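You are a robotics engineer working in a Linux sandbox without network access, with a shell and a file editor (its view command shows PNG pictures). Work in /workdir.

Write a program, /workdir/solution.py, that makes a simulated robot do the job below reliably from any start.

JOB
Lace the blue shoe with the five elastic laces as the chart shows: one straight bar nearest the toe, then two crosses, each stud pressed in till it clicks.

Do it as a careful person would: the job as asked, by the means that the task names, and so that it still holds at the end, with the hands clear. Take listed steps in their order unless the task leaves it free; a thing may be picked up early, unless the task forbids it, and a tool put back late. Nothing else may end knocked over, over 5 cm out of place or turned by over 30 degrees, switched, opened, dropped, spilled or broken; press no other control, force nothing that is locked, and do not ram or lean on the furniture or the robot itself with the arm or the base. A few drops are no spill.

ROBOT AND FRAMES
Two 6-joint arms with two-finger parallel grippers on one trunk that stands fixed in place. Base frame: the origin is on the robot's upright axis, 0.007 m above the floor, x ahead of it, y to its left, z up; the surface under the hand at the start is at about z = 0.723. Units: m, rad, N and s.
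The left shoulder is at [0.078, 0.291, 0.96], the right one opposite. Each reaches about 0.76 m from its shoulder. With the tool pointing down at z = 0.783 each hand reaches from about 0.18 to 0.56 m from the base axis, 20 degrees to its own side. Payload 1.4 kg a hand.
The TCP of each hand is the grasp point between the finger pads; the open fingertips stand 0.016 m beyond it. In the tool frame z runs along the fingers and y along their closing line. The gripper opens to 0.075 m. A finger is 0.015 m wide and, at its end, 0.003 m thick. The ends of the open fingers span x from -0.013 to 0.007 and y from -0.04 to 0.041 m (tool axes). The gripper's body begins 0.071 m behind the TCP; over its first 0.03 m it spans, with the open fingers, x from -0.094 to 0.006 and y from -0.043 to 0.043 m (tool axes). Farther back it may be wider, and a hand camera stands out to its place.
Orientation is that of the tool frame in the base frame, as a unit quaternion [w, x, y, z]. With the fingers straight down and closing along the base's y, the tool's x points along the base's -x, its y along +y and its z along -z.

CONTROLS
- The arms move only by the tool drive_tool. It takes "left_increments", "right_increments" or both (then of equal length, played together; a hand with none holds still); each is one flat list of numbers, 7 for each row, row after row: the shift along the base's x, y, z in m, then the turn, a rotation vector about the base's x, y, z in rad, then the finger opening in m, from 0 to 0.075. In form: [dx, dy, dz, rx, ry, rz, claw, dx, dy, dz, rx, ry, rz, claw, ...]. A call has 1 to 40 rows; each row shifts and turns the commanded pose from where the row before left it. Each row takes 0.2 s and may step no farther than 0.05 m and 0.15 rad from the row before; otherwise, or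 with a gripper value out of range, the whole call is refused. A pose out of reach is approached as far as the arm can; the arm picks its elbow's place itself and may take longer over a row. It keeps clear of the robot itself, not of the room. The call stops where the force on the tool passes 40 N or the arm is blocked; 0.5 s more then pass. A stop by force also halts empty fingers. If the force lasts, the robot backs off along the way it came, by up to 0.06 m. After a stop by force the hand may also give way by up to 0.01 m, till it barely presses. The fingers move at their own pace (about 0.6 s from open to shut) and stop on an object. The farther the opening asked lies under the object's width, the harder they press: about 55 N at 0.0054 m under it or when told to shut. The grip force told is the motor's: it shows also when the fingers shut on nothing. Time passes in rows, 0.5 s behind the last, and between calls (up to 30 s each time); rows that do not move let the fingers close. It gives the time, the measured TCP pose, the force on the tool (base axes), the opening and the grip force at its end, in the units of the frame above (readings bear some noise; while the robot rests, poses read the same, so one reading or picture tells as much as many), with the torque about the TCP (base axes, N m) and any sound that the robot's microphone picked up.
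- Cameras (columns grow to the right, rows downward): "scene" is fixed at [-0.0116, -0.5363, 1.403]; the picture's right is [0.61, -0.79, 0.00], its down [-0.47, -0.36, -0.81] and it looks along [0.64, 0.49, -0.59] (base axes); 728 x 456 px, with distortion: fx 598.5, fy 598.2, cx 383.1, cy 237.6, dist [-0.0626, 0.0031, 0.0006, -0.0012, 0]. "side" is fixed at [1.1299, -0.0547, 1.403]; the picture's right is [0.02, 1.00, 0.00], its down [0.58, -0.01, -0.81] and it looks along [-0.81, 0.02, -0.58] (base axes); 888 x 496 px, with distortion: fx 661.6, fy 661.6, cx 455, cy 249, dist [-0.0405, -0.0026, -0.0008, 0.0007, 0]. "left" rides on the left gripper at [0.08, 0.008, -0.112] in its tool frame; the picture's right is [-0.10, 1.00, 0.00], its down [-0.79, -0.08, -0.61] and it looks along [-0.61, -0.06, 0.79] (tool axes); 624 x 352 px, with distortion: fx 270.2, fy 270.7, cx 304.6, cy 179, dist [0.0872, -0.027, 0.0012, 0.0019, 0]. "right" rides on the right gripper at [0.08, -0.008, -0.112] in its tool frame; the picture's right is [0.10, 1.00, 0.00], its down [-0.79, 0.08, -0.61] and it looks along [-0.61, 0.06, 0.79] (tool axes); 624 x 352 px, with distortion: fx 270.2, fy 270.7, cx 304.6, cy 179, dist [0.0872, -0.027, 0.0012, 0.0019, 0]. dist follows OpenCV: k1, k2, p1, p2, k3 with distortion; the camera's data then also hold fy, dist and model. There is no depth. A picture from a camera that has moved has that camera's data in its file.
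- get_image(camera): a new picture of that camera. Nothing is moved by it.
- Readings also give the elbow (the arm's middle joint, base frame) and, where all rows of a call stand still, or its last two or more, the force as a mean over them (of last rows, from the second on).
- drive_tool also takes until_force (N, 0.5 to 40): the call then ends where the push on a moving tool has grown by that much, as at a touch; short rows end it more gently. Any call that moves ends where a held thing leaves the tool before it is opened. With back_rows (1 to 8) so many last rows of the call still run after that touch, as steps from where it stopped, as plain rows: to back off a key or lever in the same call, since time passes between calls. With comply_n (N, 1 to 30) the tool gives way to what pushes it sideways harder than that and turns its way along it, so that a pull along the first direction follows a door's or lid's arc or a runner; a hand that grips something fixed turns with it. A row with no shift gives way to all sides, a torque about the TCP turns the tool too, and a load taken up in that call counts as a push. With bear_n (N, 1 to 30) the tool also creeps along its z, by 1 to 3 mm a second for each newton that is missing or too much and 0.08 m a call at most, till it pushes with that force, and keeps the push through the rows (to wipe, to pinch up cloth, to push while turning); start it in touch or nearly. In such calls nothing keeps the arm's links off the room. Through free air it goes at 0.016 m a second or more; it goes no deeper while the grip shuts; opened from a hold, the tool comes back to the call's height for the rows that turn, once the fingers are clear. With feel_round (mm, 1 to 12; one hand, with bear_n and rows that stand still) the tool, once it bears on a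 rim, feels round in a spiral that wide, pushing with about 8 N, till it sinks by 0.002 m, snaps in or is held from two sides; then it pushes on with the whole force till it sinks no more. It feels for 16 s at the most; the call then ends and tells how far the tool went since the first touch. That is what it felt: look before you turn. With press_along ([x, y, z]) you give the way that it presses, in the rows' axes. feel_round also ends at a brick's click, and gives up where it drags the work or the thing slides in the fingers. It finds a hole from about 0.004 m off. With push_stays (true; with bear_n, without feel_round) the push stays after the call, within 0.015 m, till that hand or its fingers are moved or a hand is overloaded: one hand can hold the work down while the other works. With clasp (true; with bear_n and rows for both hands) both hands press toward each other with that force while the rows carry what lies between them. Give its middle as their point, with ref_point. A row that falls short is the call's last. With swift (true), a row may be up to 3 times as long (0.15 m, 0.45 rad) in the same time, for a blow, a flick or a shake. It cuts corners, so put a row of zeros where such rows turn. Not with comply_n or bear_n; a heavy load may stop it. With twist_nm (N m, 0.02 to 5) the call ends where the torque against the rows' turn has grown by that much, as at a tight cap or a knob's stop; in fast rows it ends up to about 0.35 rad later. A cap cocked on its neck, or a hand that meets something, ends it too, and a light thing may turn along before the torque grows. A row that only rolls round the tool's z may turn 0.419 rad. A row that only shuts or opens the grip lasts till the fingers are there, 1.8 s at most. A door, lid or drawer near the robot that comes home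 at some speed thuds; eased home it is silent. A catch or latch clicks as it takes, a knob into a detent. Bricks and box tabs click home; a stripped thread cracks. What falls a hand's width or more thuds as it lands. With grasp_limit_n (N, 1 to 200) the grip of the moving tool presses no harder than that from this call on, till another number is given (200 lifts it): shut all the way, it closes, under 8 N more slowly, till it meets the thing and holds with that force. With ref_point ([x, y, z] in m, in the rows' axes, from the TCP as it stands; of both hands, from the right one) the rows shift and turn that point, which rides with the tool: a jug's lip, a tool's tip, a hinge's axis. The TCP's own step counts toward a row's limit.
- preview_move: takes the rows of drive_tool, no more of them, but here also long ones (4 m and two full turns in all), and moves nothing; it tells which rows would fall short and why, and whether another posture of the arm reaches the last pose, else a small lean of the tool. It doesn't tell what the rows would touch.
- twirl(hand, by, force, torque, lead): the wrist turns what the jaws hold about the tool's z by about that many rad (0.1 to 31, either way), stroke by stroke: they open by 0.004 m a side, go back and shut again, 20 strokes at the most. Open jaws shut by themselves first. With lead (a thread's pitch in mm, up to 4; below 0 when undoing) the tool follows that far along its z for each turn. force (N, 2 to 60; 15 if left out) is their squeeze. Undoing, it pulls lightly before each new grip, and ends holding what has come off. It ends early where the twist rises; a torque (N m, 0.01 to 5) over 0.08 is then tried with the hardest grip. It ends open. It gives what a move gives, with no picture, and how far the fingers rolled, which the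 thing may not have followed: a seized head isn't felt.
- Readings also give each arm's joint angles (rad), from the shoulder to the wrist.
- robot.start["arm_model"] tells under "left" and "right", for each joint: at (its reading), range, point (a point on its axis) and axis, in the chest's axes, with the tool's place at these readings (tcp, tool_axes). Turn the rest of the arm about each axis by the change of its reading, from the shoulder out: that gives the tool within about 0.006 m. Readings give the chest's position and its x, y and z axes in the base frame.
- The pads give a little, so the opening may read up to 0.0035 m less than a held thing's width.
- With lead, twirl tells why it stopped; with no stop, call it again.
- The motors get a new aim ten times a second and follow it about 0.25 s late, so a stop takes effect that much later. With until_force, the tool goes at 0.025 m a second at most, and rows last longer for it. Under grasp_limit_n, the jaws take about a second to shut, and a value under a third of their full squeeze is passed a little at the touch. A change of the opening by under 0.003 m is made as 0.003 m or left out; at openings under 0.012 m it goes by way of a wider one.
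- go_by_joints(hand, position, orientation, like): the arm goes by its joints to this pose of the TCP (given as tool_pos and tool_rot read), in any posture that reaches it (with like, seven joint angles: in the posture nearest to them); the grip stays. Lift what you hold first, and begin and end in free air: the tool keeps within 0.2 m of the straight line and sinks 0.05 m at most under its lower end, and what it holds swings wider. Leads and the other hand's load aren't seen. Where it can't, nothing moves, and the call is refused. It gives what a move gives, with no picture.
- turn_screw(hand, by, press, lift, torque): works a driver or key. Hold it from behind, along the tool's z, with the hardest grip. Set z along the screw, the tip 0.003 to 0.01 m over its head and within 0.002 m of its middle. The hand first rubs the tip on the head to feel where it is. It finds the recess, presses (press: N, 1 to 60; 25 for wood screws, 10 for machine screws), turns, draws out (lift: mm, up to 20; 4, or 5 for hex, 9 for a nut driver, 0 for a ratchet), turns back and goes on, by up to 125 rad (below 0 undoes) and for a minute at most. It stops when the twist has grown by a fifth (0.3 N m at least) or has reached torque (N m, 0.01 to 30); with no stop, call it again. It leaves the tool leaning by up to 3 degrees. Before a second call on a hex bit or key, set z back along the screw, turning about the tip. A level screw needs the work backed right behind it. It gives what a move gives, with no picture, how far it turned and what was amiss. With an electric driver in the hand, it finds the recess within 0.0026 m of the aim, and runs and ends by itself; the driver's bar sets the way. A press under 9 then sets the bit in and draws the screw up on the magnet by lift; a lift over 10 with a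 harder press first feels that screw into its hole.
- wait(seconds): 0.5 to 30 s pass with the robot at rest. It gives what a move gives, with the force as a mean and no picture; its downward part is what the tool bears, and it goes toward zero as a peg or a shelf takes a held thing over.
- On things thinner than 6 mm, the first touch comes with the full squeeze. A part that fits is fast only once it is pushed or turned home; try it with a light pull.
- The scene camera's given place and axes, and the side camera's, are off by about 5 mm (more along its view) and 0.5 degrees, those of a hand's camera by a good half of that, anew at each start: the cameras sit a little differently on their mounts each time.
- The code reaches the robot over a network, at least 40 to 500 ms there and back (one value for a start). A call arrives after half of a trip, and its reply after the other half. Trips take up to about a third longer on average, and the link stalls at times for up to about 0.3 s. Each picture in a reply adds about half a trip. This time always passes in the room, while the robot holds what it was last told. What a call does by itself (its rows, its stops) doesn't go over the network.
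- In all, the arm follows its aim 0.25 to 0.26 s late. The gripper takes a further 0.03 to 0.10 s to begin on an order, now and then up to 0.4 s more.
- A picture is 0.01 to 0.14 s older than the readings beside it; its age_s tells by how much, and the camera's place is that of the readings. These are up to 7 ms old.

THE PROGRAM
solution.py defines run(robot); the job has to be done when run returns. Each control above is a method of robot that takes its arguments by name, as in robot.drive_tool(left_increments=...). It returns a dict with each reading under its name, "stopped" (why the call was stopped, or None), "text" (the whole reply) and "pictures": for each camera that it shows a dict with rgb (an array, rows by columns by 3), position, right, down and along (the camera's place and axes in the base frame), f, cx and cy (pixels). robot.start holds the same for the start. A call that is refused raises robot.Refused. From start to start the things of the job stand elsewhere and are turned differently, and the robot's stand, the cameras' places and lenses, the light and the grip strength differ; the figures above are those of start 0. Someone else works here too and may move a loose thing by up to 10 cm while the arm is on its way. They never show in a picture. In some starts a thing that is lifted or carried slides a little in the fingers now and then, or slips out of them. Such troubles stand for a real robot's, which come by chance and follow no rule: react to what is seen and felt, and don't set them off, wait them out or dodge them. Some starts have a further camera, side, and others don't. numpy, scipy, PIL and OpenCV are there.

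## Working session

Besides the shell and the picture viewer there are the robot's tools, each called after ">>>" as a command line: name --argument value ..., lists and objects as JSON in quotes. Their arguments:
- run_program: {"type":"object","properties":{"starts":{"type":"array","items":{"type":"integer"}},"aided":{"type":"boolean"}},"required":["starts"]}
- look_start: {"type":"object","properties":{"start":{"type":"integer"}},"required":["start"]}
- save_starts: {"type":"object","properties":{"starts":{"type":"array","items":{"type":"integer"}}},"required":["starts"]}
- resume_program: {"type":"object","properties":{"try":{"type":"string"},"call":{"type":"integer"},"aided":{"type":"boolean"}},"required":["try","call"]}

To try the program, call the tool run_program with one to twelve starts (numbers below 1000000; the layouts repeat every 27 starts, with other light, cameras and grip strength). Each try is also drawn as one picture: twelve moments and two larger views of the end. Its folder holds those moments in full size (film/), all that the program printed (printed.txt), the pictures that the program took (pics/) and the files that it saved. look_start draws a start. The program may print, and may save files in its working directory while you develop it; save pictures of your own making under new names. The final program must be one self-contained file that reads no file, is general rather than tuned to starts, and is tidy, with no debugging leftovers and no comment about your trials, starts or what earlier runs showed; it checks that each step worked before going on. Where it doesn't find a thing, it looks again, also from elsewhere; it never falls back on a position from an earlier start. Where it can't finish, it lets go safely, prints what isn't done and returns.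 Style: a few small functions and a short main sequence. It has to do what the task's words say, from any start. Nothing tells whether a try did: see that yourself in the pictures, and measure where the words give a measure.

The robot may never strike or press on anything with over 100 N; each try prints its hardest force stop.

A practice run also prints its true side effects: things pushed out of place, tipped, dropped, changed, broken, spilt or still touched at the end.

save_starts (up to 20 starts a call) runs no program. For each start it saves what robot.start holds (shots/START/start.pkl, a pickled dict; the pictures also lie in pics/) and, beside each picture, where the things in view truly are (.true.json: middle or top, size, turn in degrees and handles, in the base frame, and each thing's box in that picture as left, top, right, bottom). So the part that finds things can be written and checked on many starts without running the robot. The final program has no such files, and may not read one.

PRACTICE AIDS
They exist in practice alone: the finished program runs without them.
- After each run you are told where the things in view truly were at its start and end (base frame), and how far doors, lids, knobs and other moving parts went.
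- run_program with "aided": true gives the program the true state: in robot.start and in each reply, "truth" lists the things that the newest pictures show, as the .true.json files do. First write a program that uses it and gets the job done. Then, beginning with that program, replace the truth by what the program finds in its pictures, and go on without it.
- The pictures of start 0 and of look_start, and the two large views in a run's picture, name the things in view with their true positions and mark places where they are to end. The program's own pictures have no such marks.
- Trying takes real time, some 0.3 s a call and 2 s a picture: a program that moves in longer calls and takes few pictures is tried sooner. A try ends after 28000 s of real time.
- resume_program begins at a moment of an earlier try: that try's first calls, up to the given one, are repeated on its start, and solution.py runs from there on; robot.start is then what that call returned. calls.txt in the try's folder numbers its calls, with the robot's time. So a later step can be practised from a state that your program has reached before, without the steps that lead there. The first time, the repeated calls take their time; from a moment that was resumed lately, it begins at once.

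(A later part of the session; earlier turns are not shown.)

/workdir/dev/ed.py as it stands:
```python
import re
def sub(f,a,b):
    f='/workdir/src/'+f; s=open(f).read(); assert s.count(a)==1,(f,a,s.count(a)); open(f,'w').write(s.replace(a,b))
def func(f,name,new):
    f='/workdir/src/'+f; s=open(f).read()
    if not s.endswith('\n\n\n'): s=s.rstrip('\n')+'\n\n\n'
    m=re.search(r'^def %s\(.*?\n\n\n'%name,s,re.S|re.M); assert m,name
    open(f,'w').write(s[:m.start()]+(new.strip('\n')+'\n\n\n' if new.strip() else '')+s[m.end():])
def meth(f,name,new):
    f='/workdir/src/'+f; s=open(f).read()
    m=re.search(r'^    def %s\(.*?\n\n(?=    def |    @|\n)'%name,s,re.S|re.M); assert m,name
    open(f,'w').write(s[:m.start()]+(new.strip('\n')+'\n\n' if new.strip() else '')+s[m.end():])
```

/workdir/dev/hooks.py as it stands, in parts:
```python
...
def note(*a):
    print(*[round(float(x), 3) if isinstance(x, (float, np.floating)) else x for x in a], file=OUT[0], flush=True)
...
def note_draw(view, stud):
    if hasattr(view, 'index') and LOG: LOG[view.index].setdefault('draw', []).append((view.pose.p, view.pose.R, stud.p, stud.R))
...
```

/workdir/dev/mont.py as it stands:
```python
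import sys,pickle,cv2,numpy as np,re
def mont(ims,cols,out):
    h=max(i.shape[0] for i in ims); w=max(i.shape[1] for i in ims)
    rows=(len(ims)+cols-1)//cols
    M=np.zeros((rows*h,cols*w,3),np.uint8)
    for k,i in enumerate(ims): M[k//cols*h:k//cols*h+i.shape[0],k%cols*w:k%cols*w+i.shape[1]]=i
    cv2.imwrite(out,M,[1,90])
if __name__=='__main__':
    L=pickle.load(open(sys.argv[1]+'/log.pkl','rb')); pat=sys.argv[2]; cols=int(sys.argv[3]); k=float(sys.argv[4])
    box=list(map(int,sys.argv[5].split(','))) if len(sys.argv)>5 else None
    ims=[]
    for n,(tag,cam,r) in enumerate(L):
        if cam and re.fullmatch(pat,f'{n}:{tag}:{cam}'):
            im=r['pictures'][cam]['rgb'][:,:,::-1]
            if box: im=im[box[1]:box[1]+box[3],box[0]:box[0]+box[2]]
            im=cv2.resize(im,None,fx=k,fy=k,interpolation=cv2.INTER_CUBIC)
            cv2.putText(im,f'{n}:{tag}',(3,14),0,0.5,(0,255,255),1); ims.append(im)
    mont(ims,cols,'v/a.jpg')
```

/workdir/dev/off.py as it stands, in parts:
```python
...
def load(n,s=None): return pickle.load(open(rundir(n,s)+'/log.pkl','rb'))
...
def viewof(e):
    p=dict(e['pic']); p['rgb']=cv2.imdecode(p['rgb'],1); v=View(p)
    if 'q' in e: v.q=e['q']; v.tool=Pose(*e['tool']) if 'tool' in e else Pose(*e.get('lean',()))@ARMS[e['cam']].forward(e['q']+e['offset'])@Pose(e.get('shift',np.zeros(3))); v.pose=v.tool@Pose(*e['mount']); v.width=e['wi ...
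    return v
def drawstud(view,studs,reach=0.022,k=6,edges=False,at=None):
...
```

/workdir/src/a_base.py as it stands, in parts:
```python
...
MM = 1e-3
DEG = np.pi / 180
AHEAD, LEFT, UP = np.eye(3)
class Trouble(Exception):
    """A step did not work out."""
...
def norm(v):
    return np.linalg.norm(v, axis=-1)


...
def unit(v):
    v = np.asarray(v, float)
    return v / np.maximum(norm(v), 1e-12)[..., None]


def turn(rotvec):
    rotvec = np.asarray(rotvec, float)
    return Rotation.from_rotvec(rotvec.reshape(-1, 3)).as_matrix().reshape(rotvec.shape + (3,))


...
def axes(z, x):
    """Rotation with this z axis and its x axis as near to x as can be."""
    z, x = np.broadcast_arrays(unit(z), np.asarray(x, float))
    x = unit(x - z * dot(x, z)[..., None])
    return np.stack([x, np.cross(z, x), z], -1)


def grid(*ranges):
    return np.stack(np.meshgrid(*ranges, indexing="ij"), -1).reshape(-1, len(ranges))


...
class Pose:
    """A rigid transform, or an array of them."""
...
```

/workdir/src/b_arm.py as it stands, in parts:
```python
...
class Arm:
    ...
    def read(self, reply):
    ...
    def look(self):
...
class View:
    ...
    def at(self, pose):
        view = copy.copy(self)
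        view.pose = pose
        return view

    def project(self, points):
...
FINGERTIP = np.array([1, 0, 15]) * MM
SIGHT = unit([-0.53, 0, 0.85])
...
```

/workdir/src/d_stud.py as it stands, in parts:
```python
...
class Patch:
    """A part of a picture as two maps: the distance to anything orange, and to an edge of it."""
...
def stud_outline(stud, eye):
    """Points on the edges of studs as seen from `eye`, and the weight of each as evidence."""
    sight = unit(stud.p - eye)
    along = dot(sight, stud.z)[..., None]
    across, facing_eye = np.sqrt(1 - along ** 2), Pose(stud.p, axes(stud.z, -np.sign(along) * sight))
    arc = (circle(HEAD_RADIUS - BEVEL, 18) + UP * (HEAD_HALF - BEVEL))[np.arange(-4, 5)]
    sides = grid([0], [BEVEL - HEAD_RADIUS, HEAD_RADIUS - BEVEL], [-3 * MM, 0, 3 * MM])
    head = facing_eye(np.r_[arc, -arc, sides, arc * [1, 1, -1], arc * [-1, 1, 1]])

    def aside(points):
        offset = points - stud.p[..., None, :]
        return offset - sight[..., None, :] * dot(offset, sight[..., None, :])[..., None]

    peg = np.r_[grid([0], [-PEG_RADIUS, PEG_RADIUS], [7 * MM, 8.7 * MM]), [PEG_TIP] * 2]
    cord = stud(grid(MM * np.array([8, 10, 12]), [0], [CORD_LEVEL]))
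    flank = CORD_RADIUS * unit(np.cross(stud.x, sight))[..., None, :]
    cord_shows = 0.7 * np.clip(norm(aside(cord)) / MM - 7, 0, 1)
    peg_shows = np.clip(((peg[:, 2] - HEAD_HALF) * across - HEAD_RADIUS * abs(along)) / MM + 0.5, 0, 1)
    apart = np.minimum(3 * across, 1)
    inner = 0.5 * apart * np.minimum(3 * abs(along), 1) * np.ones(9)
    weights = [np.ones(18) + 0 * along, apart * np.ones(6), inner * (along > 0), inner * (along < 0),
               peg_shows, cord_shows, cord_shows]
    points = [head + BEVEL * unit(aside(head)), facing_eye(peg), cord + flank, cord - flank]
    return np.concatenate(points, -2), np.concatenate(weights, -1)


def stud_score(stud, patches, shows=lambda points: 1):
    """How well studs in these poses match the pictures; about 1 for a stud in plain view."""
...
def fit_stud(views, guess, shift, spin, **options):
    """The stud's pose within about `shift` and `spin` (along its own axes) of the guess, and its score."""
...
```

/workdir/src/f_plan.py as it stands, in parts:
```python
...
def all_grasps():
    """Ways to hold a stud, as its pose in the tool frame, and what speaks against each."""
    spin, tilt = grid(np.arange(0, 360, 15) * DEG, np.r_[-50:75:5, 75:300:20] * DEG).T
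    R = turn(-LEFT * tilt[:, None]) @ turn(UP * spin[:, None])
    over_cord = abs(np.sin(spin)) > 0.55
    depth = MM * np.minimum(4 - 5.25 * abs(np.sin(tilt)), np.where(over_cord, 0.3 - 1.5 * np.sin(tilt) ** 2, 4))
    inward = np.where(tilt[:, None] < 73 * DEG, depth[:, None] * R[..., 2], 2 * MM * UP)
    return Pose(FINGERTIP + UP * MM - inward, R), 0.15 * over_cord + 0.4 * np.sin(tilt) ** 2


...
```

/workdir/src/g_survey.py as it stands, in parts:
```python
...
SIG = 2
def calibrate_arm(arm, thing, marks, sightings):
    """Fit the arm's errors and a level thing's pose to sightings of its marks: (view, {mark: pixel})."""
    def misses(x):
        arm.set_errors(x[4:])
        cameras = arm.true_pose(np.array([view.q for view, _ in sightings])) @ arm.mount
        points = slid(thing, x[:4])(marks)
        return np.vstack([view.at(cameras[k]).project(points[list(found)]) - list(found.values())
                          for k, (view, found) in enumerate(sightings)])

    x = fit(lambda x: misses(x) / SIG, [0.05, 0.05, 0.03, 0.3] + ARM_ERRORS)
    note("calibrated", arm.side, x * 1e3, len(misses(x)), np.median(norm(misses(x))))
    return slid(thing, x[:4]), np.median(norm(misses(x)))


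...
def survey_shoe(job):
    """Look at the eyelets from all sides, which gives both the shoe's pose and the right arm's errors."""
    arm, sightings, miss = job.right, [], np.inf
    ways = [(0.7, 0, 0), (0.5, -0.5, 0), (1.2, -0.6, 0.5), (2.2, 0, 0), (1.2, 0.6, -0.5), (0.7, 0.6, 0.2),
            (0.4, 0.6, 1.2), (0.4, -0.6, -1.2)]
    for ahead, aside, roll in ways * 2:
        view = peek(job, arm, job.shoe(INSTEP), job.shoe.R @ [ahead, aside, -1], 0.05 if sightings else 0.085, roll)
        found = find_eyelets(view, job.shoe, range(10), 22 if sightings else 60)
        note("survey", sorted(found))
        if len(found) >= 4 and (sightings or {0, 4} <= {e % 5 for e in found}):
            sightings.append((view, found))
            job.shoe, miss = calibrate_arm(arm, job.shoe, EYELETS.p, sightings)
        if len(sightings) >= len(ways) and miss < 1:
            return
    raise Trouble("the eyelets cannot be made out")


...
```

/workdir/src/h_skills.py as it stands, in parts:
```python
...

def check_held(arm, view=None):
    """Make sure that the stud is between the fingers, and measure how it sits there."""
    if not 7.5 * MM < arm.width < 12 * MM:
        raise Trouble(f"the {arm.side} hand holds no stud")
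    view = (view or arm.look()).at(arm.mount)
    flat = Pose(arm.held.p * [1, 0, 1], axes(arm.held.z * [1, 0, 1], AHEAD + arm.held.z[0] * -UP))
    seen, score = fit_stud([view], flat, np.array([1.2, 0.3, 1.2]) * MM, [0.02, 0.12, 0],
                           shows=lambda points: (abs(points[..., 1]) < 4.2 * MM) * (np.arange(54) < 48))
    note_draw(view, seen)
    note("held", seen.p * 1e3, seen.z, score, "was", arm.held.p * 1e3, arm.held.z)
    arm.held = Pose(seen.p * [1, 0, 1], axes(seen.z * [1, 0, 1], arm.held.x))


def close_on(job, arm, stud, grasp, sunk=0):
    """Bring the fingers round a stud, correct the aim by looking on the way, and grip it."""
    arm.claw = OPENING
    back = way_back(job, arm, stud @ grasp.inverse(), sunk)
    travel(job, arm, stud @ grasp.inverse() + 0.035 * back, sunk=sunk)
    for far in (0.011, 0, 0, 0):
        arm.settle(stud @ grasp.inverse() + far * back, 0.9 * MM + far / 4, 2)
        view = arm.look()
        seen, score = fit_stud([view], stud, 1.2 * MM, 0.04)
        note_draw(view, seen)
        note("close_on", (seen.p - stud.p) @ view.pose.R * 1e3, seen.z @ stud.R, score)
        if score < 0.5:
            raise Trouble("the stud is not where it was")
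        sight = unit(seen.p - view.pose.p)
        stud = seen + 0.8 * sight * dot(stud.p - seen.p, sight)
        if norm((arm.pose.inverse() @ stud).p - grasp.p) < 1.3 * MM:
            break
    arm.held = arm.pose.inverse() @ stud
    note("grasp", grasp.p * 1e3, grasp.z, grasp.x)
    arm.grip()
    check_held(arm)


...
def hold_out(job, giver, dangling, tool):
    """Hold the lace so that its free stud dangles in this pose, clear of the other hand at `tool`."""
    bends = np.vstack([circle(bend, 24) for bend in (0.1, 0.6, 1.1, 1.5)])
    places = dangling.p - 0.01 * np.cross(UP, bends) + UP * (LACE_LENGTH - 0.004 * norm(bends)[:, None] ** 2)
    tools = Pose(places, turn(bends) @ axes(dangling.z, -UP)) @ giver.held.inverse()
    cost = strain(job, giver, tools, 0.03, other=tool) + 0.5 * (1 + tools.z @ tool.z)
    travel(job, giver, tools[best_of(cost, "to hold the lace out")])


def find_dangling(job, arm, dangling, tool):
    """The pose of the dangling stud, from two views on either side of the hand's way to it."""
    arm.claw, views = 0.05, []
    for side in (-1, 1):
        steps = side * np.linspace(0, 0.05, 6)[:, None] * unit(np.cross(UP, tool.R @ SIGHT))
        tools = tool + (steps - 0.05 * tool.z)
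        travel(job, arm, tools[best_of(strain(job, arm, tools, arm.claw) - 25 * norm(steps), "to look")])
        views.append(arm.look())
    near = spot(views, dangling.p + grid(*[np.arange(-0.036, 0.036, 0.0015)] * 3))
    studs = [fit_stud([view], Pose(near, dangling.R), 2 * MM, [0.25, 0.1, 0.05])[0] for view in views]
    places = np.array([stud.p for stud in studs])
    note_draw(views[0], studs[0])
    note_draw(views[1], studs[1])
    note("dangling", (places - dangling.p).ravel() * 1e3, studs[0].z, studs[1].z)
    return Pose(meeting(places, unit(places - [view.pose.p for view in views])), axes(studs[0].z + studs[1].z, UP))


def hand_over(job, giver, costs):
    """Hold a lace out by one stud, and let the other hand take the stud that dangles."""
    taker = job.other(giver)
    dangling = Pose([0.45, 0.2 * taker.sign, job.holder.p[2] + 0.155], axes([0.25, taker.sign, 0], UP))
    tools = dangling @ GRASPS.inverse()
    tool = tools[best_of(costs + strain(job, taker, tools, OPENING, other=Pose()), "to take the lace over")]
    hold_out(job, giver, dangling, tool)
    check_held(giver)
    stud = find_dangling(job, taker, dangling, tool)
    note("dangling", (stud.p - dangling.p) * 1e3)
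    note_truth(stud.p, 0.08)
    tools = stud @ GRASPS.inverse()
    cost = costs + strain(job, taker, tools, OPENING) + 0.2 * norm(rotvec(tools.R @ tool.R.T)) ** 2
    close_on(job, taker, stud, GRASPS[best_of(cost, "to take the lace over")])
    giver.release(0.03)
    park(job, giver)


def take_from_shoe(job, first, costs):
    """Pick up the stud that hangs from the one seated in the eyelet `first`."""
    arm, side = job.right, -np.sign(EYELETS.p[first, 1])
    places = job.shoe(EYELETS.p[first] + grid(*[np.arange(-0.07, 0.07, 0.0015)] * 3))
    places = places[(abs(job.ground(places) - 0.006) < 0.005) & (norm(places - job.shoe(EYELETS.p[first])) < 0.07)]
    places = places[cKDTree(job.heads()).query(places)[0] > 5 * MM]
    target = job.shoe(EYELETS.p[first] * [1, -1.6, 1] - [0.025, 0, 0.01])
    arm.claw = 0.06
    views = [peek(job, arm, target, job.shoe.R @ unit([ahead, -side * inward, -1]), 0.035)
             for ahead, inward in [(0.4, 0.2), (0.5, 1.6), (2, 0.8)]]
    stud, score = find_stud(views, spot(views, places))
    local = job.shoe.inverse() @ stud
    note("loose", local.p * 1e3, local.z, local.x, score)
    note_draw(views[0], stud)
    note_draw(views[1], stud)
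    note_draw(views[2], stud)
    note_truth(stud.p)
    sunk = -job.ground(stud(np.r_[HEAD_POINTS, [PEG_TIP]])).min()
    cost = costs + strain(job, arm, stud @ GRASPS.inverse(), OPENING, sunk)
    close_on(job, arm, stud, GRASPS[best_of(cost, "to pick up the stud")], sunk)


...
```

```bash
cd /workdir && for s in 2 4 6 13; do echo == $s; grep -E "^(close_on|grasp|held|dangling)" runs/026_start$s/out.txt | cut -c1-130; done; cat > /tmp/t14.py <<'E'
exec(open('/workdir/dev/off.py').read())
ims=[]
for run,s,side in [(25,1,'right'),(26,2,'right'),(26,4,'right'),(26,6,'right'),(26,13,'right'),(26,2,'left'),(26,6,'left')]:
    D=load(run,s); E=[e for e in D['log'] if e['cam']==side and re.match(r'wander|run<|peek<wander2',e['tag'])]
    for e in E[::len(E)//9][:9]:
        v=viewof(e); c=v.at(Pose(*e['mount'])).project(FINGERTIP).round()
        ims.append(cv2.resize((cv2.getRectSubPix(v.rgb,(40,48),tuple(c))/255)**0.7*255,None,fx=3.5,fy=3.5,interpolation=cv2.INTER_CUBIC).clip(0,255).astype(np.uint8)[...,::-1])
mont(ims,9,'v/a.jpg')
E
python /tmp/t14.py
```

```text
== 2
close_on [ 0.01 -0.54 -0.27] [0.02 0.02 1.  ] 0.952
close_on [ 0.26 -0.48  0.59] [0.05 0.04 1.  ] 0.961
grasp [ 0.43  0.   15.19] [0.57 0.   0.82] [-0.82  0.    0.57]
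held [-0.21  0.03 15.9 ] [0.47 0.01 0.88] 0.324 was [ 0.3   0.66 15.04] [ 0.53 -0.04  0.85]
held [ 0.08 -0.08 15.77] [0.57 0.   0.82] 0.571 was [-0.21  0.   15.9 ] [0.47 0.   0.88]
dangling [  2.33  10.08 -10.21   3.08   8.19  -6.02] [0.04 1.   0.04] [0.07 0.98 0.16]
dangling [ 2.59  7.09 -9.05]
close_on [-0.24 -1.47  1.1 ] [0.04 0.01 1.  ] 0.919
close_on [0.24 0.24 0.56] [0.02 0.04 1.  ] 0.862
close_on [-0.35  0.9   0.54] [0.03 0.   1.  ] 0.89
close_on [-0.44 -1.12  0.74] [ 0. -0.  1.] 0.949
grasp [ 0.69  0.   12.47] [0.09 0.   1.  ] [-1.    0.    0.09]
held [ 1.75  0.02 12.96] [0.28 0.   0.96] 0.453 was [ 1.75 -0.58 13.19] [0.09 0.   1.  ]
== 4
close_on [ 0.77 -0.15  0.26] [ 0.04 -0.    1.  ] 0.997
close_on [-0.57 -0.06  0.79] [0.05 0.04 1.  ] 0.874
grasp [ 0.43  0.   15.19] [0.57 0.   0.82] [-0.82  0.    0.57]
held [ 0.13 -0.1  15.55] [0.49 0.   0.87] 0.347 was [ 0.31 -1.13 15.02] [ 0.53 -0.04  0.85]
held [ 0.73 -0.16 15.1 ] [ 0.57 -0.01  0.82] 0.496 was [ 0.13 -0.   15.55] [0.49 0.   0.87]
dangling [-12.58  -3.18  -9.18 -12.8   -3.48  -5.84] [0.07 0.99 0.14] [0.02 0.99 0.17]
dangling [-13.09  -3.93  -7.53]
close_on [-1.2  -0.08  1.69] [-0.01  0.04  1.  ] 1.078
close_on [ 0.51 -0.11  1.94] [0.   0.02 1.  ] 0.902
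close_on [ 0.45 -1.4   1.71] [0.04 0.05 1.  ] 0.903
close_on [-0.72  1.54  2.12] [-0.    0.01  1.  ] 1.047
grasp [ 1.   0.  15.7] [0. 0. 1.] [0. 1. 0.]
held [-0.8  -0.03 16.2 ] [0.05 0.01 1.  ] 0.427 was [-0.44  0.11 15.57] [-0.  0.  1.]
== 6
close_on [1.32 0.85 0.39] [ 0.01 -0.    1.  ] 0.94
close_on [-0.44 -0.22  0.92] [ 0.06 -0.    1.  ] 0.96
grasp [ 0.43  0.   15.19] [0.57 0.   0.82] [-0.82  0.    0.57]
held [-0.01 -0.05 14.82] [ 0.48 -0.01  0.88] 0.409 was [ 0.26  0.07 14.54] [0.53 0.   0.85]
held [-0.03 -0.03 14.96] [0.51 0.01 0.86] 0.565 was [-0.01 -0.   14.82] [ 0.48 -0.    0.88]
dangling [ -3.5    6.36 -14.1   -6.36   7.38 -10.5 ] [0.12 0.98 0.16] [0.42 0.9  0.12]
dangling [ -1.7   11.08 -12.37]
close_on [ 0.24 -0.35 -0.38] [ 0.01 -0.02  1.  ] 1.129
close_on [-0.27  0.46  0.34] [0.01 0.01 1.  ] 1.075
grasp [ 1.03  0.   15.71] [-0.09  0.    1.  ] [0. 1. 0.]
held [ 0.27 -0.   15.28] [-0.15  0.01  0.99] 0.428 was [-0.02 -0.68 15.59] [-0.1   0.01  0.99]
== 13
close_on [ 2.85 -1.02 -0.9 ] [ 0.03 -0.01  1.  ] 0.895
close_on [ 0.01 -0.15 -0.14] [0.06 0.05 1.  ] 0.878
grasp [ 0.43  0.   15.19] [0.57 0.   0.82] [-0.82  0.    0.57]
held [ 1.3  -0.09 15.53] [ 0.47 -0.    0.88] 0.397 was [ 1.24 -0.45 15.43] [ 0.53 -0.05  0.85]
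held [ 1.37 -0.05 15.92] [ 0.56 -0.01  0.83] 0.457 was [ 1.3  -0.   15.53] [ 0.47 -0.    0.88]
dangling [3.91 4.95 3.94 3.32 4.02 6.1 ] [0.34 0.93 0.1 ] [0.47 0.88 0.11]
dangling [3.33 3.95 5.  ]
close_on [ 0.36 -0.52  0.22] [0.05 0.02 1.  ] 1.12
close_on [-0.12  0.15  0.21] [-0.01 -0.    1.  ] 1.124
grasp [ 1.04  0.   15.75] [-0.17  0.    0.98] [0. 1. 0.]
held [ 1.5  -0.04 15.65] [-0.2   0.    0.98] 0.429 was [ 1.18 -0.85 15.88] [-0.17 -0.01  0.98]
```

View /workdir/v/a.jpg

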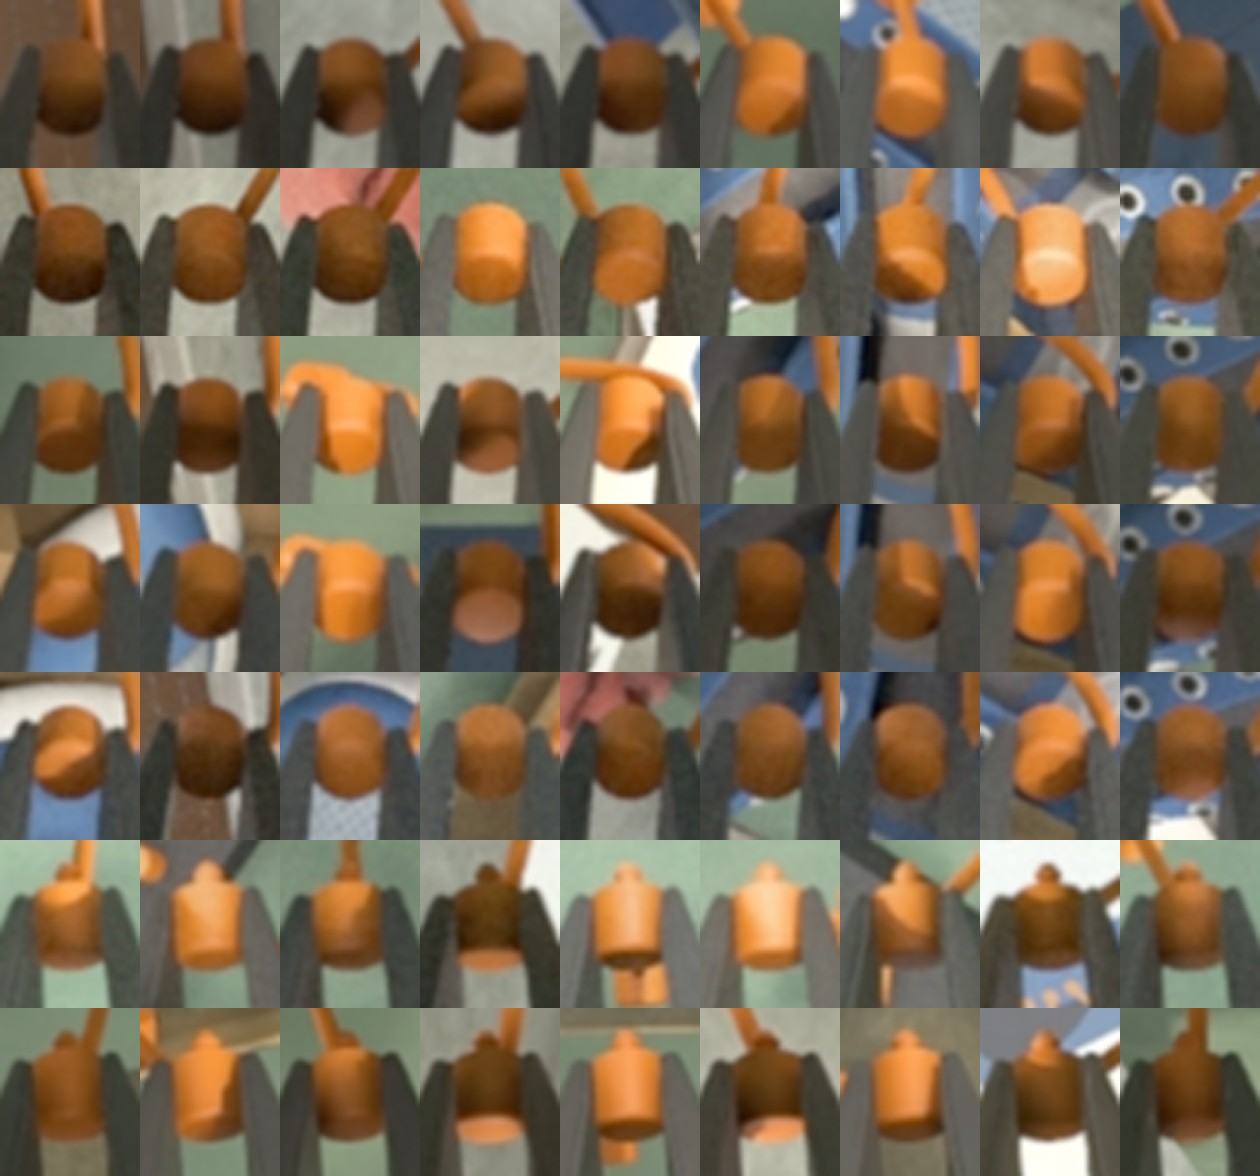

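```bash
cd /workdir && python - <<'E'
exec(open('dev/ed.py').read())
sub('g_survey.py','SIG = 2\n','')
sub('g_survey.py','misses(x) / SIG','misses(x) / 2.5')
sub('d_stud.py','''    head = facing_eye(np.r_[arc, -arc, sides, arc * [1, 1, -1], arc * [-1, 1, 1]])
''','''    head = facing_eye(np.r_[arc, -arc, sides])
    rims = np.r_[arc * [1, 1, -1], arc * [-1, 1, 1]] * 1.11
''')
sub('d_stud.py','unit(aside(head)), facing_eye(peg)','unit(aside(head)), facing_eye(np.r_[rims, peg])')
E
cat > /tmp/t14.py <<'E'
exec(open('/workdir/dev/off.py').read())
np.set_printoptions(precision=1)
ims=[]
for run,s,side,x,z,th in [(25,1,'right',2.3,11.1,3),(26,2,'right',2.5,12,9),(26,4,'right',-1.3,16.4,9),(26,6,'right',-.7,15.5,3),(26,13,'right',.7,15.4,-1),(26,2,'left',.3,15.6,36),(26,4,'left',.85,15.1,37),(26,6,'left',-.1,14.9,34),(26,13,'left',1.8,14.2,36)]:
    D=load(run,s); E=[e for e in D['log'] if e['cam']==side and re.match(r'wander|run<|peek<wander2',e['tag'])]
    V=[viewof(e).at(Pose(*e['mount'])) for e in E[::len(E)//12][:12]]
    g=Pose([x*MM,0,z*MM],turn(LEFT*th*DEG)); lat=np.cross(LEFT,SIGHT)
    X=grid(np.arange(-2,2.01,0.15)*MM,np.arange(-30,31,1.5)*DEG); T=Pose(g.p+X[:,:1]*lat,turn(LEFT*X[:,1:])@g.R)
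    sh=lambda points: (abs(points[..., 1]) < 4.2 * MM) * (np.arange(54) < 48)
    S=np.array([stud_score(T,[Patch(v,g.p,0.02)],sh) for v in V]); b=X[S.argmax(1)]; k=S.mean(0).argmax(); j=X[k]
    print(s,side,th,'tilt',(b[:,1]/DEG).round().astype(int),'lat',(b[:,0].std()/MM).round(2),'joint',j/[MM,DEG],S.mean(0).max().round(2),'by4',[(X[S[i::3].mean(0).argmax(),1]/DEG).round().item() for i in range(3)])
    ims.append(drawstud(V[5],[g],0.016))
mont(ims,5,'v/a.jpg')
E
python /tmp/t14.py
```

```text
1 right 3 tilt [10 -4 15 -3 -9 16 16 12 12  9 14  0] lat 0.1 joint [ 0.4 13.5] 0.4 by4 [12.0, 14.0, 14.0]
2 right 9 tilt [ 6  6  7  7  4  7  7  7  9 10 12  9] lat 0.07 joint [0.1 7.5] 0.46 by4 [7.0, 6.0, 9.0]
4 right 9 tilt [7 4 4 6 6 4 9 7 7 7 7 7] lat 0.1 joint [0.2 7.5] 0.45 by4 [7.0, 7.0, 7.0]
6 right 3 tilt [ 14   2   3  -3  14  14  28 -24  14  14  12  12] lat 0.23 joint [ 0.5 13.5] 0.38 by4 [14.0, -3.0, 14.0]
13 right -1 tilt [-10  -7  -7  15  -4  -3   0  30  -9  -6  16  -6] lat 0.09 joint [ 0.7 -7.5] 0.39 by4 [-7.0, -4.0, -6.0]
2 left 36 tilt [-3 -3 -3 -2  0 -3 -3  2 26  0 -3 -3] lat 0.32 joint [-0.1 -1.5] 0.51 by4 [-2.0, -2.0, -3.0]
4 left 37 tilt [-2  6 -3 -3 14 -2  2 10  3  6 15 -3] lat 0.44 joint [-0.1 -3. ] 0.5 by4 [-2.0, -3.0, -3.0]
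6 left 34 tilt [ 3  6 -2  0  2 -2  3  0  0 18  2  0] lat 0.26 joint [0.2 0. ] 0.51 by4 [3.0, 0.0, 0.0]
13 left 36 tilt [-3 -4 -3 -3 20 -3  2  2 -3  0 -3 -2] lat 0.4 joint [ 0.5 -1.5] 0.5 by4 [-2.0, -3.0, -3.0]
```

View /workdir/v/a.jpg

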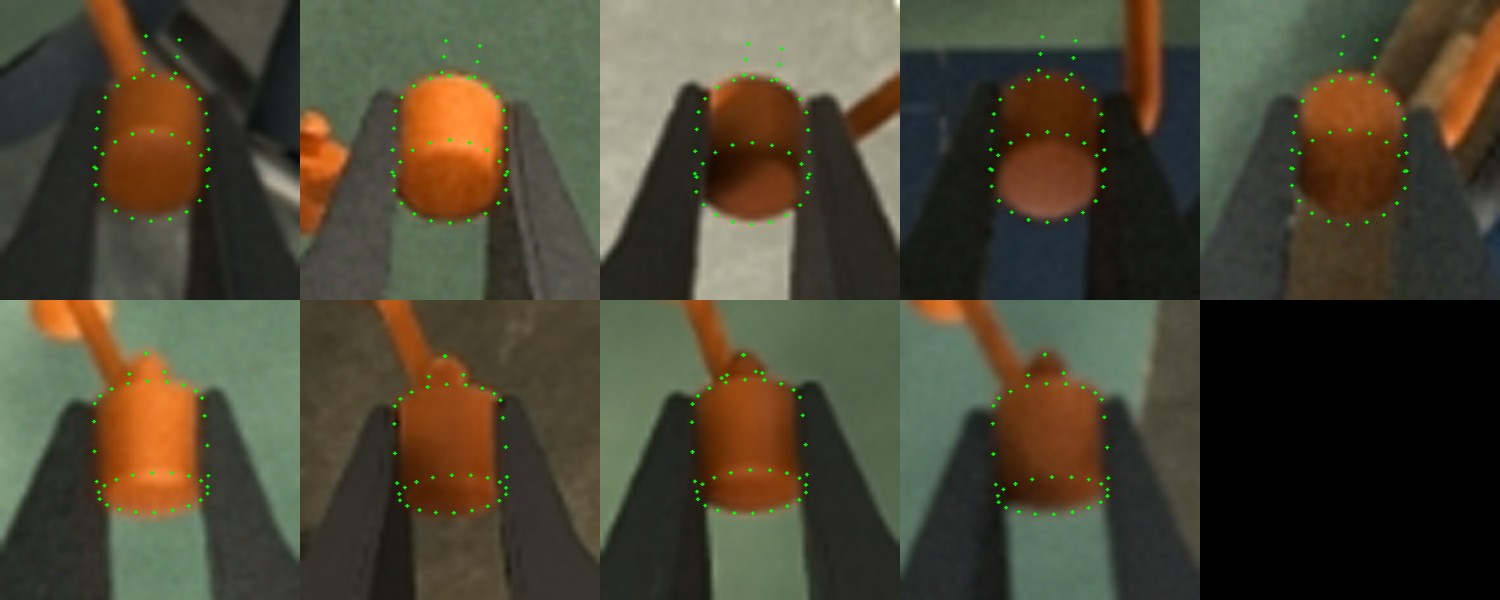

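```bash
cd /workdir && python - <<'E'
exec(open('dev/ed.py').read())
sub('d_stud.py','abs(along)) / MM + 0.5, 0, 1)','abs(along)) / MM - 0.5, 0, 1)')
E
python /tmp/t14.py; python - <<'E'
exec(open('/workdir/dev/ed.py').read())
func('h_skills.py','check_held','''
def check_held(arm, view=None):
    """Make sure that the stud is between the fingers, and measure how it sits there."""
    if not 7.5 * MM < arm.width < 12 * MM:
        raise Trouble(f"the {arm.side} hand holds no stud")
    view = (view or arm.look()).at(arm.mount)
    across = np.cross(LEFT, SIGHT)
    tries = Pose(arm.held.p * [1, 0, 1] + np.arange(-6, 6, 0.2)[:, None] * MM * across,
                 axes(arm.held.z * [1, 0, 1], arm.held.x))
    scores = stud_score(tries, [Patch(view, arm.held.p, 0.022)],
                        lambda points: (abs(points[..., 1]) < 4.2 * MM) * (np.arange(54) < 48))
    seen = tries[scores.argmax()]
    note_draw(view, seen)
    note("held", seen.p * 1e3, seen.z, scores.max(), "moved", (seen.p - arm.held.p) @ across * 1e3)
    note_held(arm, seen)
    arm.held = seen
''')
sub('h_skills.py','+ 0.5 * (1 + tools.z @ tool.z)','+ 0.5 * (1 + tools.z @ tool.z) + 0.5 * abs(bends @ dangling.z)')
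sub('h_skills.py','[0.25, taker.sign, 0]','[0.1, taker.sign, -0.1]')
sub('h_skills.py','axes(dangling.z, -UP)','axes(dangling.z * [1, 1, 0], -UP)')
sub('h_skills.py','[0.25, 0.1, 0.05]','[0.07, 0.04, 0.03]')
sub('h_skills.py','fit_stud([view], stud, 1.2 * MM, 0.04)','fit_stud([view], stud, 1.2 * MM, 0.02)')
sub('g_survey.py','''(0.4, 0.6, 1.2), (0.4, -0.6, -1.2)]''','''(0.4, 0.6, 1.2), (0.1, 0, 0.6), (1.8, 0.8, 0.6), (1.8, -0.8, -0.6), (0.3, 0.5, -1), (0.4, -0.6, -1.2)]''')
sub('f_plan.py','0.4 * np.sin(tilt) ** 2','1.0 * np.sin(tilt) ** 2')
E
cat >> dev/hooks.py <<'E'
def true_stud(near):
    S = [t for t in TRUTH[0] or [] if 'stud' in t['name'] and norm(np.subtract(t['centre'], near)) < 0.02]
    return min(S, key=lambda t: norm(np.subtract(t['centre'], near))) if S else None
def note_stud(stud, frame=None):
    t = true_stud(stud.p)
    if t: note('   ERR true-believed', (t['centre'] - stud(3 * MM * UP)) @ (frame or stud).R * 1e3, 'tilt', t['tilt'], 'vs', round(np.arccos(-stud.z[2]) / DEG))
def note_held(arm, held): note_stud(arm.pose @ held, arm.pose)
E
sed -i 's/^    note_truth(stud.p)$/    note_stud(stud)/' src/h_skills.py; dev/mk.sh
```

```text
1 right 3 tilt [ 4 -4 21 -3 -9 18 20 -4  0  6  0  0] lat 0.1 joint [0.5 0. ] 0.38 by4 [2.0, -3.0, 0.0]
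2 right 9 tilt [ 6  6  3 10 30 10 10  9 10 15 14 10] lat 0.23 joint [ 0.1 10.5] 0.42 by4 [10.0, 3.0, 10.0]
4 right 9 tilt [ 9  0 -2 -2  4  0 10  2  9  2 10  9] lat 0.1 joint [0.2 9. ] 0.41 by4 [10.0, 2.0, 0.0]
6 right 3 tilt [ -3   2   3  -3  -3  14   0 -24   4   2  -2   0] lat 0.22 joint [0.5 0. ] 0.37 by4 [0.0, -3.0, 3.0]
13 right -1 tilt [-10  -7  -7   2  -4  -3   0  30  -9  -6  24  -6] lat 0.09 joint [ 0.7 -7.5] 0.39 by4 [-7.0, -4.0, -6.0]
2 left 36 tilt [ 0 24 -2  0  2 -2  3  2 24  0 30 -3] lat 0.46 joint [-0.1  0. ] 0.46 by4 [0.0, 0.0, -2.0]
4 left 37 tilt [ 0  6 -2  2 15  2  3  2  3 20 18  4] lat 0.54 joint [-0.2  1.5] 0.46 by4 [2.0, 2.0, 3.0]
6 left 34 tilt [ 3  6 -2  4  2  0  4  3  6 22  4  2] lat 0.35 joint [0.1 4.5] 0.47 by4 [4.0, 4.0, 2.0]
13 left 36 tilt [ 2  3  0  0 20 -2  3  2 -2  2 -2  3] lat 0.43 joint [0.5 0. ] 0.46 by4 [2.0, 0.0, 0.0]
```

>>> run_program --starts '[1,2,6]' --aided true

```text
start 1: the program ran to its end; ended at 428 s after 188 calls; force stops 0; side effects: elastic a is still touched; elastic is still touched; picture: runs/027_start1/film.png
truly, at the start (base frame, m): orange elastic lace middle [0.642, 0.134, 0.744]; lace stud middle [0.613, 0.146, 0.744], turned -112.0 degrees; lace stud middle [0.671, 0.122, 0.744], turned 68.0 degrees; orange elastic lace middle [0.626, 0.095, 0.744]; lace stud middle [0.597, 0.107, 0.744], turned -112.0 degrees; lace stud middle [0.655, 0.083, 0.744], turned 68.0 degrees; orange elastic lace middle [0.61, 0.056, 0.744]; lace stud middle [0.582, 0.068, 0.744], turned -112.0 degrees; lace stud middle [0.639, 0.045, 0.744], turned 68.0 degrees; orange elastic lace middle [0.594, 0.017, 0.744]; lace stud middle [0.566, 0.029, 0.744], turned -112.0 degrees; lace stud middle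 [0.623, 0.006, 0.744], turned 68.0 degrees; orange elastic lace middle [0.579, -0.021, 0.744]; lace stud middle [0.55, -0.01, 0.744], turned -112.0 degrees; lace stud middle [0.607, -0.033, 0.744], turned 68.0 degrees; blue shoe tongue middle [0.504, -0.329, 0.828], turned to -6.5 degrees (shut -43.0, open 0.0)
truly, at the end (base frame, m): orange elastic lace middle [0.642, 0.134, 0.744]; lace stud middle [0.613, 0.146, 0.744], turned -112.0 degrees; lace stud middle [0.671, 0.122, 0.744], turned 68.0 degrees; orange elastic lace middle [0.479, -0.327, 0.841]; lace stud middle [0.472, -0.299, 0.835], turned -178.0 degrees; lace stud middle [0.482, -0.357, 0.841], turned 7.0 degrees; orange elastic lace middle [0.456, -0.326, 0.823]; lace stud middle [0.455, -0.308, 0.83], turned -158.0 degrees; lace stud middle [0.452, -0.352, 0.824], turned -9.0 degrees; orange elastic lace middle [0.594, 0.017, 0.744]; lace stud middle [0.566, 0.029, 0.744], turned -112.0 degrees; lace stud middle [0.623, 0.006, 0.744], turned 68.0 degrees; orange elastic lace middle [0.579, -0.022, 0.744]; lace stud middle [0.55, -0.01, 0.744], turned -112.0 degrees; lace stud middle [0.607, -0.033, 0.744], turned 68.0 degrees; blue shoe tongue middle [0.501, -0.334, 0.833], turned to -6.6 degrees (shut -43.0, open 0.0)
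truly, parts that move: blue shoe tongue turns from -43 (shut) to 0 (open) degrees: -6.5 at the start, -6.6 to -6.5 on the way, -6.6 at the end
~^^^^^^^^^^^^^^^^^^^^
  File "solution.py", line 1132, in seat
    raise Trouble("the stud did not click")
<run_path>.Trouble: the stud did not click

start 2: the program ran to its end; ended at 263 s after 103 calls; force stops 0; side effects: blue shoe is still touched; picture: runs/027_start2/film.png
truly, at the start (base frame, m): orange elastic lace middle [0.664, 0.247, 0.754]; lace stud middle [0.637, 0.263, 0.754], turned -121.0 degrees; lace stud middle [0.69, 0.231, 0.754], turned 59.0 degrees; orange elastic lace middle [0.642, 0.211, 0.754]; lace stud middle [0.616, 0.227, 0.754], turned -121.0 degrees; lace stud middle [0.669, 0.195, 0.754], turned 59.0 degrees; orange elastic lace middle [0.621, 0.175, 0.754]; lace stud middle [0.594, 0.191, 0.754], turned -121.0 degrees; lace stud middle [0.647, 0.159, 0.754], turned 59.0 degrees; orange elastic lace middle [0.599, 0.139, 0.754]; lace stud middle [0.573, 0.155, 0.754], turned -121.0 degrees; lace stud middle [0.626, 0.123, 0.754], turned 59.0 degrees; orange elastic lace middle [0.578, 0.103, 0.754]; lace stud middle [0.551, 0.118, 0.754], turned -121.0 degrees; lace stud middle [0.604, 0.087, 0.754], turned 59.0 degrees; blue shoe tongue middle [0.481, -0.193, 0.838], turned to -6.5 degrees (shut -43.0, open 0.0)
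truly, at the end (base frame, m): orange elastic lace middle [0.664, 0.247, 0.754]; lace stud middle [0.637, 0.263, 0.754], turned -121.0 degrees; lace stud middle [0.69, 0.231, 0.754], turned 59.0 degrees; orange elastic lace middle [0.642, 0.211, 0.754]; lace stud middle [0.616, 0.227, 0.754], turned -121.0 degrees; lace stud middle [0.669, 0.195, 0.754], turned 59.0 degrees; orange elastic lace middle [0.621, 0.175, 0.754]; lace stud middle [0.594, 0.191, 0.754], turned -121.0 degrees; lace stud middle [0.647, 0.159, 0.754], turned 59.0 degrees; orange elastic lace middle [0.599, 0.139, 0.754]; lace stud middle [0.572, 0.155, 0.754], turned -121.0 degrees; lace stud middle [0.626, 0.123, 0.754], turned 59.0 degrees; orange elastic lace middle [0.425, -0.174, 0.828]; lace stud middle [0.415, -0.146, 0.823], turned -73.0 degrees; lace stud middle [0.43, -0.203, 0.832], turned -15.0 degrees; blue shoe tongue middle [0.482, -0.193, 0.838], turned to -6.5 degrees (shut -43.0, open 0.0)
truly, parts that move: blue shoe tongue turns from -43 (shut) to 0 (open) degrees: -6.5 at the start, -6.5 to -6.5 on the way, -6.5 at the end
^^^^^^
  File "solution.py", line 991, in close_on
    raise Trouble("the stud is not where it was")
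<run_path>.Trouble: the stud is not where it was

start 6: the program ran to its end; ended at 253 s after 102 calls; force stops 0; side effects: none; picture: runs/027_start6/film.png
truly, at the start (base frame, m): orange elastic lace middle [0.601, 0.125, 0.752]; lace stud middle [0.57, 0.128, 0.752], turned -96.0 degrees; lace stud middle [0.632, 0.122, 0.752], turned 84.0 degrees; orange elastic lace middle [0.597, 0.083, 0.752]; lace stud middle [0.566, 0.086, 0.752], turned -96.0 degrees; lace stud middle [0.628, 0.08, 0.752], turned 84.0 degrees; orange elastic lace middle [0.593, 0.042, 0.752]; lace stud middle [0.562, 0.045, 0.752], turned -96.0 degrees; lace stud middle [0.623, 0.038, 0.752], turned 84.0 degrees; orange elastic lace middle [0.588, 0.0, 0.752]; lace stud middle [0.558, 0.003, 0.752], turned -96.0 degrees; lace stud middle [0.619, -0.003, 0.752], turned 84.0 degrees; orange elastic lace middle [0.584, -0.042, 0.752]; lace stud middle [0.553, -0.039, 0.752], turned -96.0 degrees; lace stud middle [0.615, -0.045, 0.752], turned 84.0 degrees; blue shoe tongue middle [0.562, -0.316, 0.836], turned to -6.5 degrees (shut -43.0, open 0.0)
truly, at the end (base frame, m): orange elastic lace middle [0.503, -0.316, 0.827]; lace stud middle [0.485, -0.292, 0.822], turned -52.0 degrees; lace stud middle [0.516, -0.342, 0.83], turned 4.0 degrees; orange elastic lace middle [0.597, 0.083, 0.752]; lace stud middle [0.566, 0.086, 0.752], turned -96.0 degrees; lace stud middle [0.628, 0.08, 0.752], turned 84.0 degrees; orange elastic lace middle [0.593, 0.042, 0.752]; lace stud middle [0.562, 0.045, 0.752], turned -96.0 degrees; lace stud middle [0.623, 0.038, 0.752], turned 84.0 degrees; orange elastic lace middle [0.588, 0.0, 0.752]; lace stud middle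 [0.558, 0.003, 0.752], turned -96.0 degrees; lace stud middle [0.619, -0.003, 0.752], turned 84.0 degrees; orange elastic lace middle [0.584, -0.042, 0.752]; lace stud middle [0.553, -0.039, 0.752], turned -96.0 degrees; lace stud middle [0.615, -0.045, 0.752], turned 84.0 degrees; blue shoe tongue middle [0.562, -0.316, 0.836], turned to -6.5 degrees (shut -43.0, open 0.0)
truly, parts that move: blue shoe tongue turns from -43 (shut) to 0 (open) degrees: -6.5 at the start, -6.5 to -6.5 on the way, -6.5 at the end
^^^^^^
  File "solution.py", line 991, in close_on
    raise Trouble("the stud is not where it was")
<run_path>.Trouble: the stud is not where it was
```

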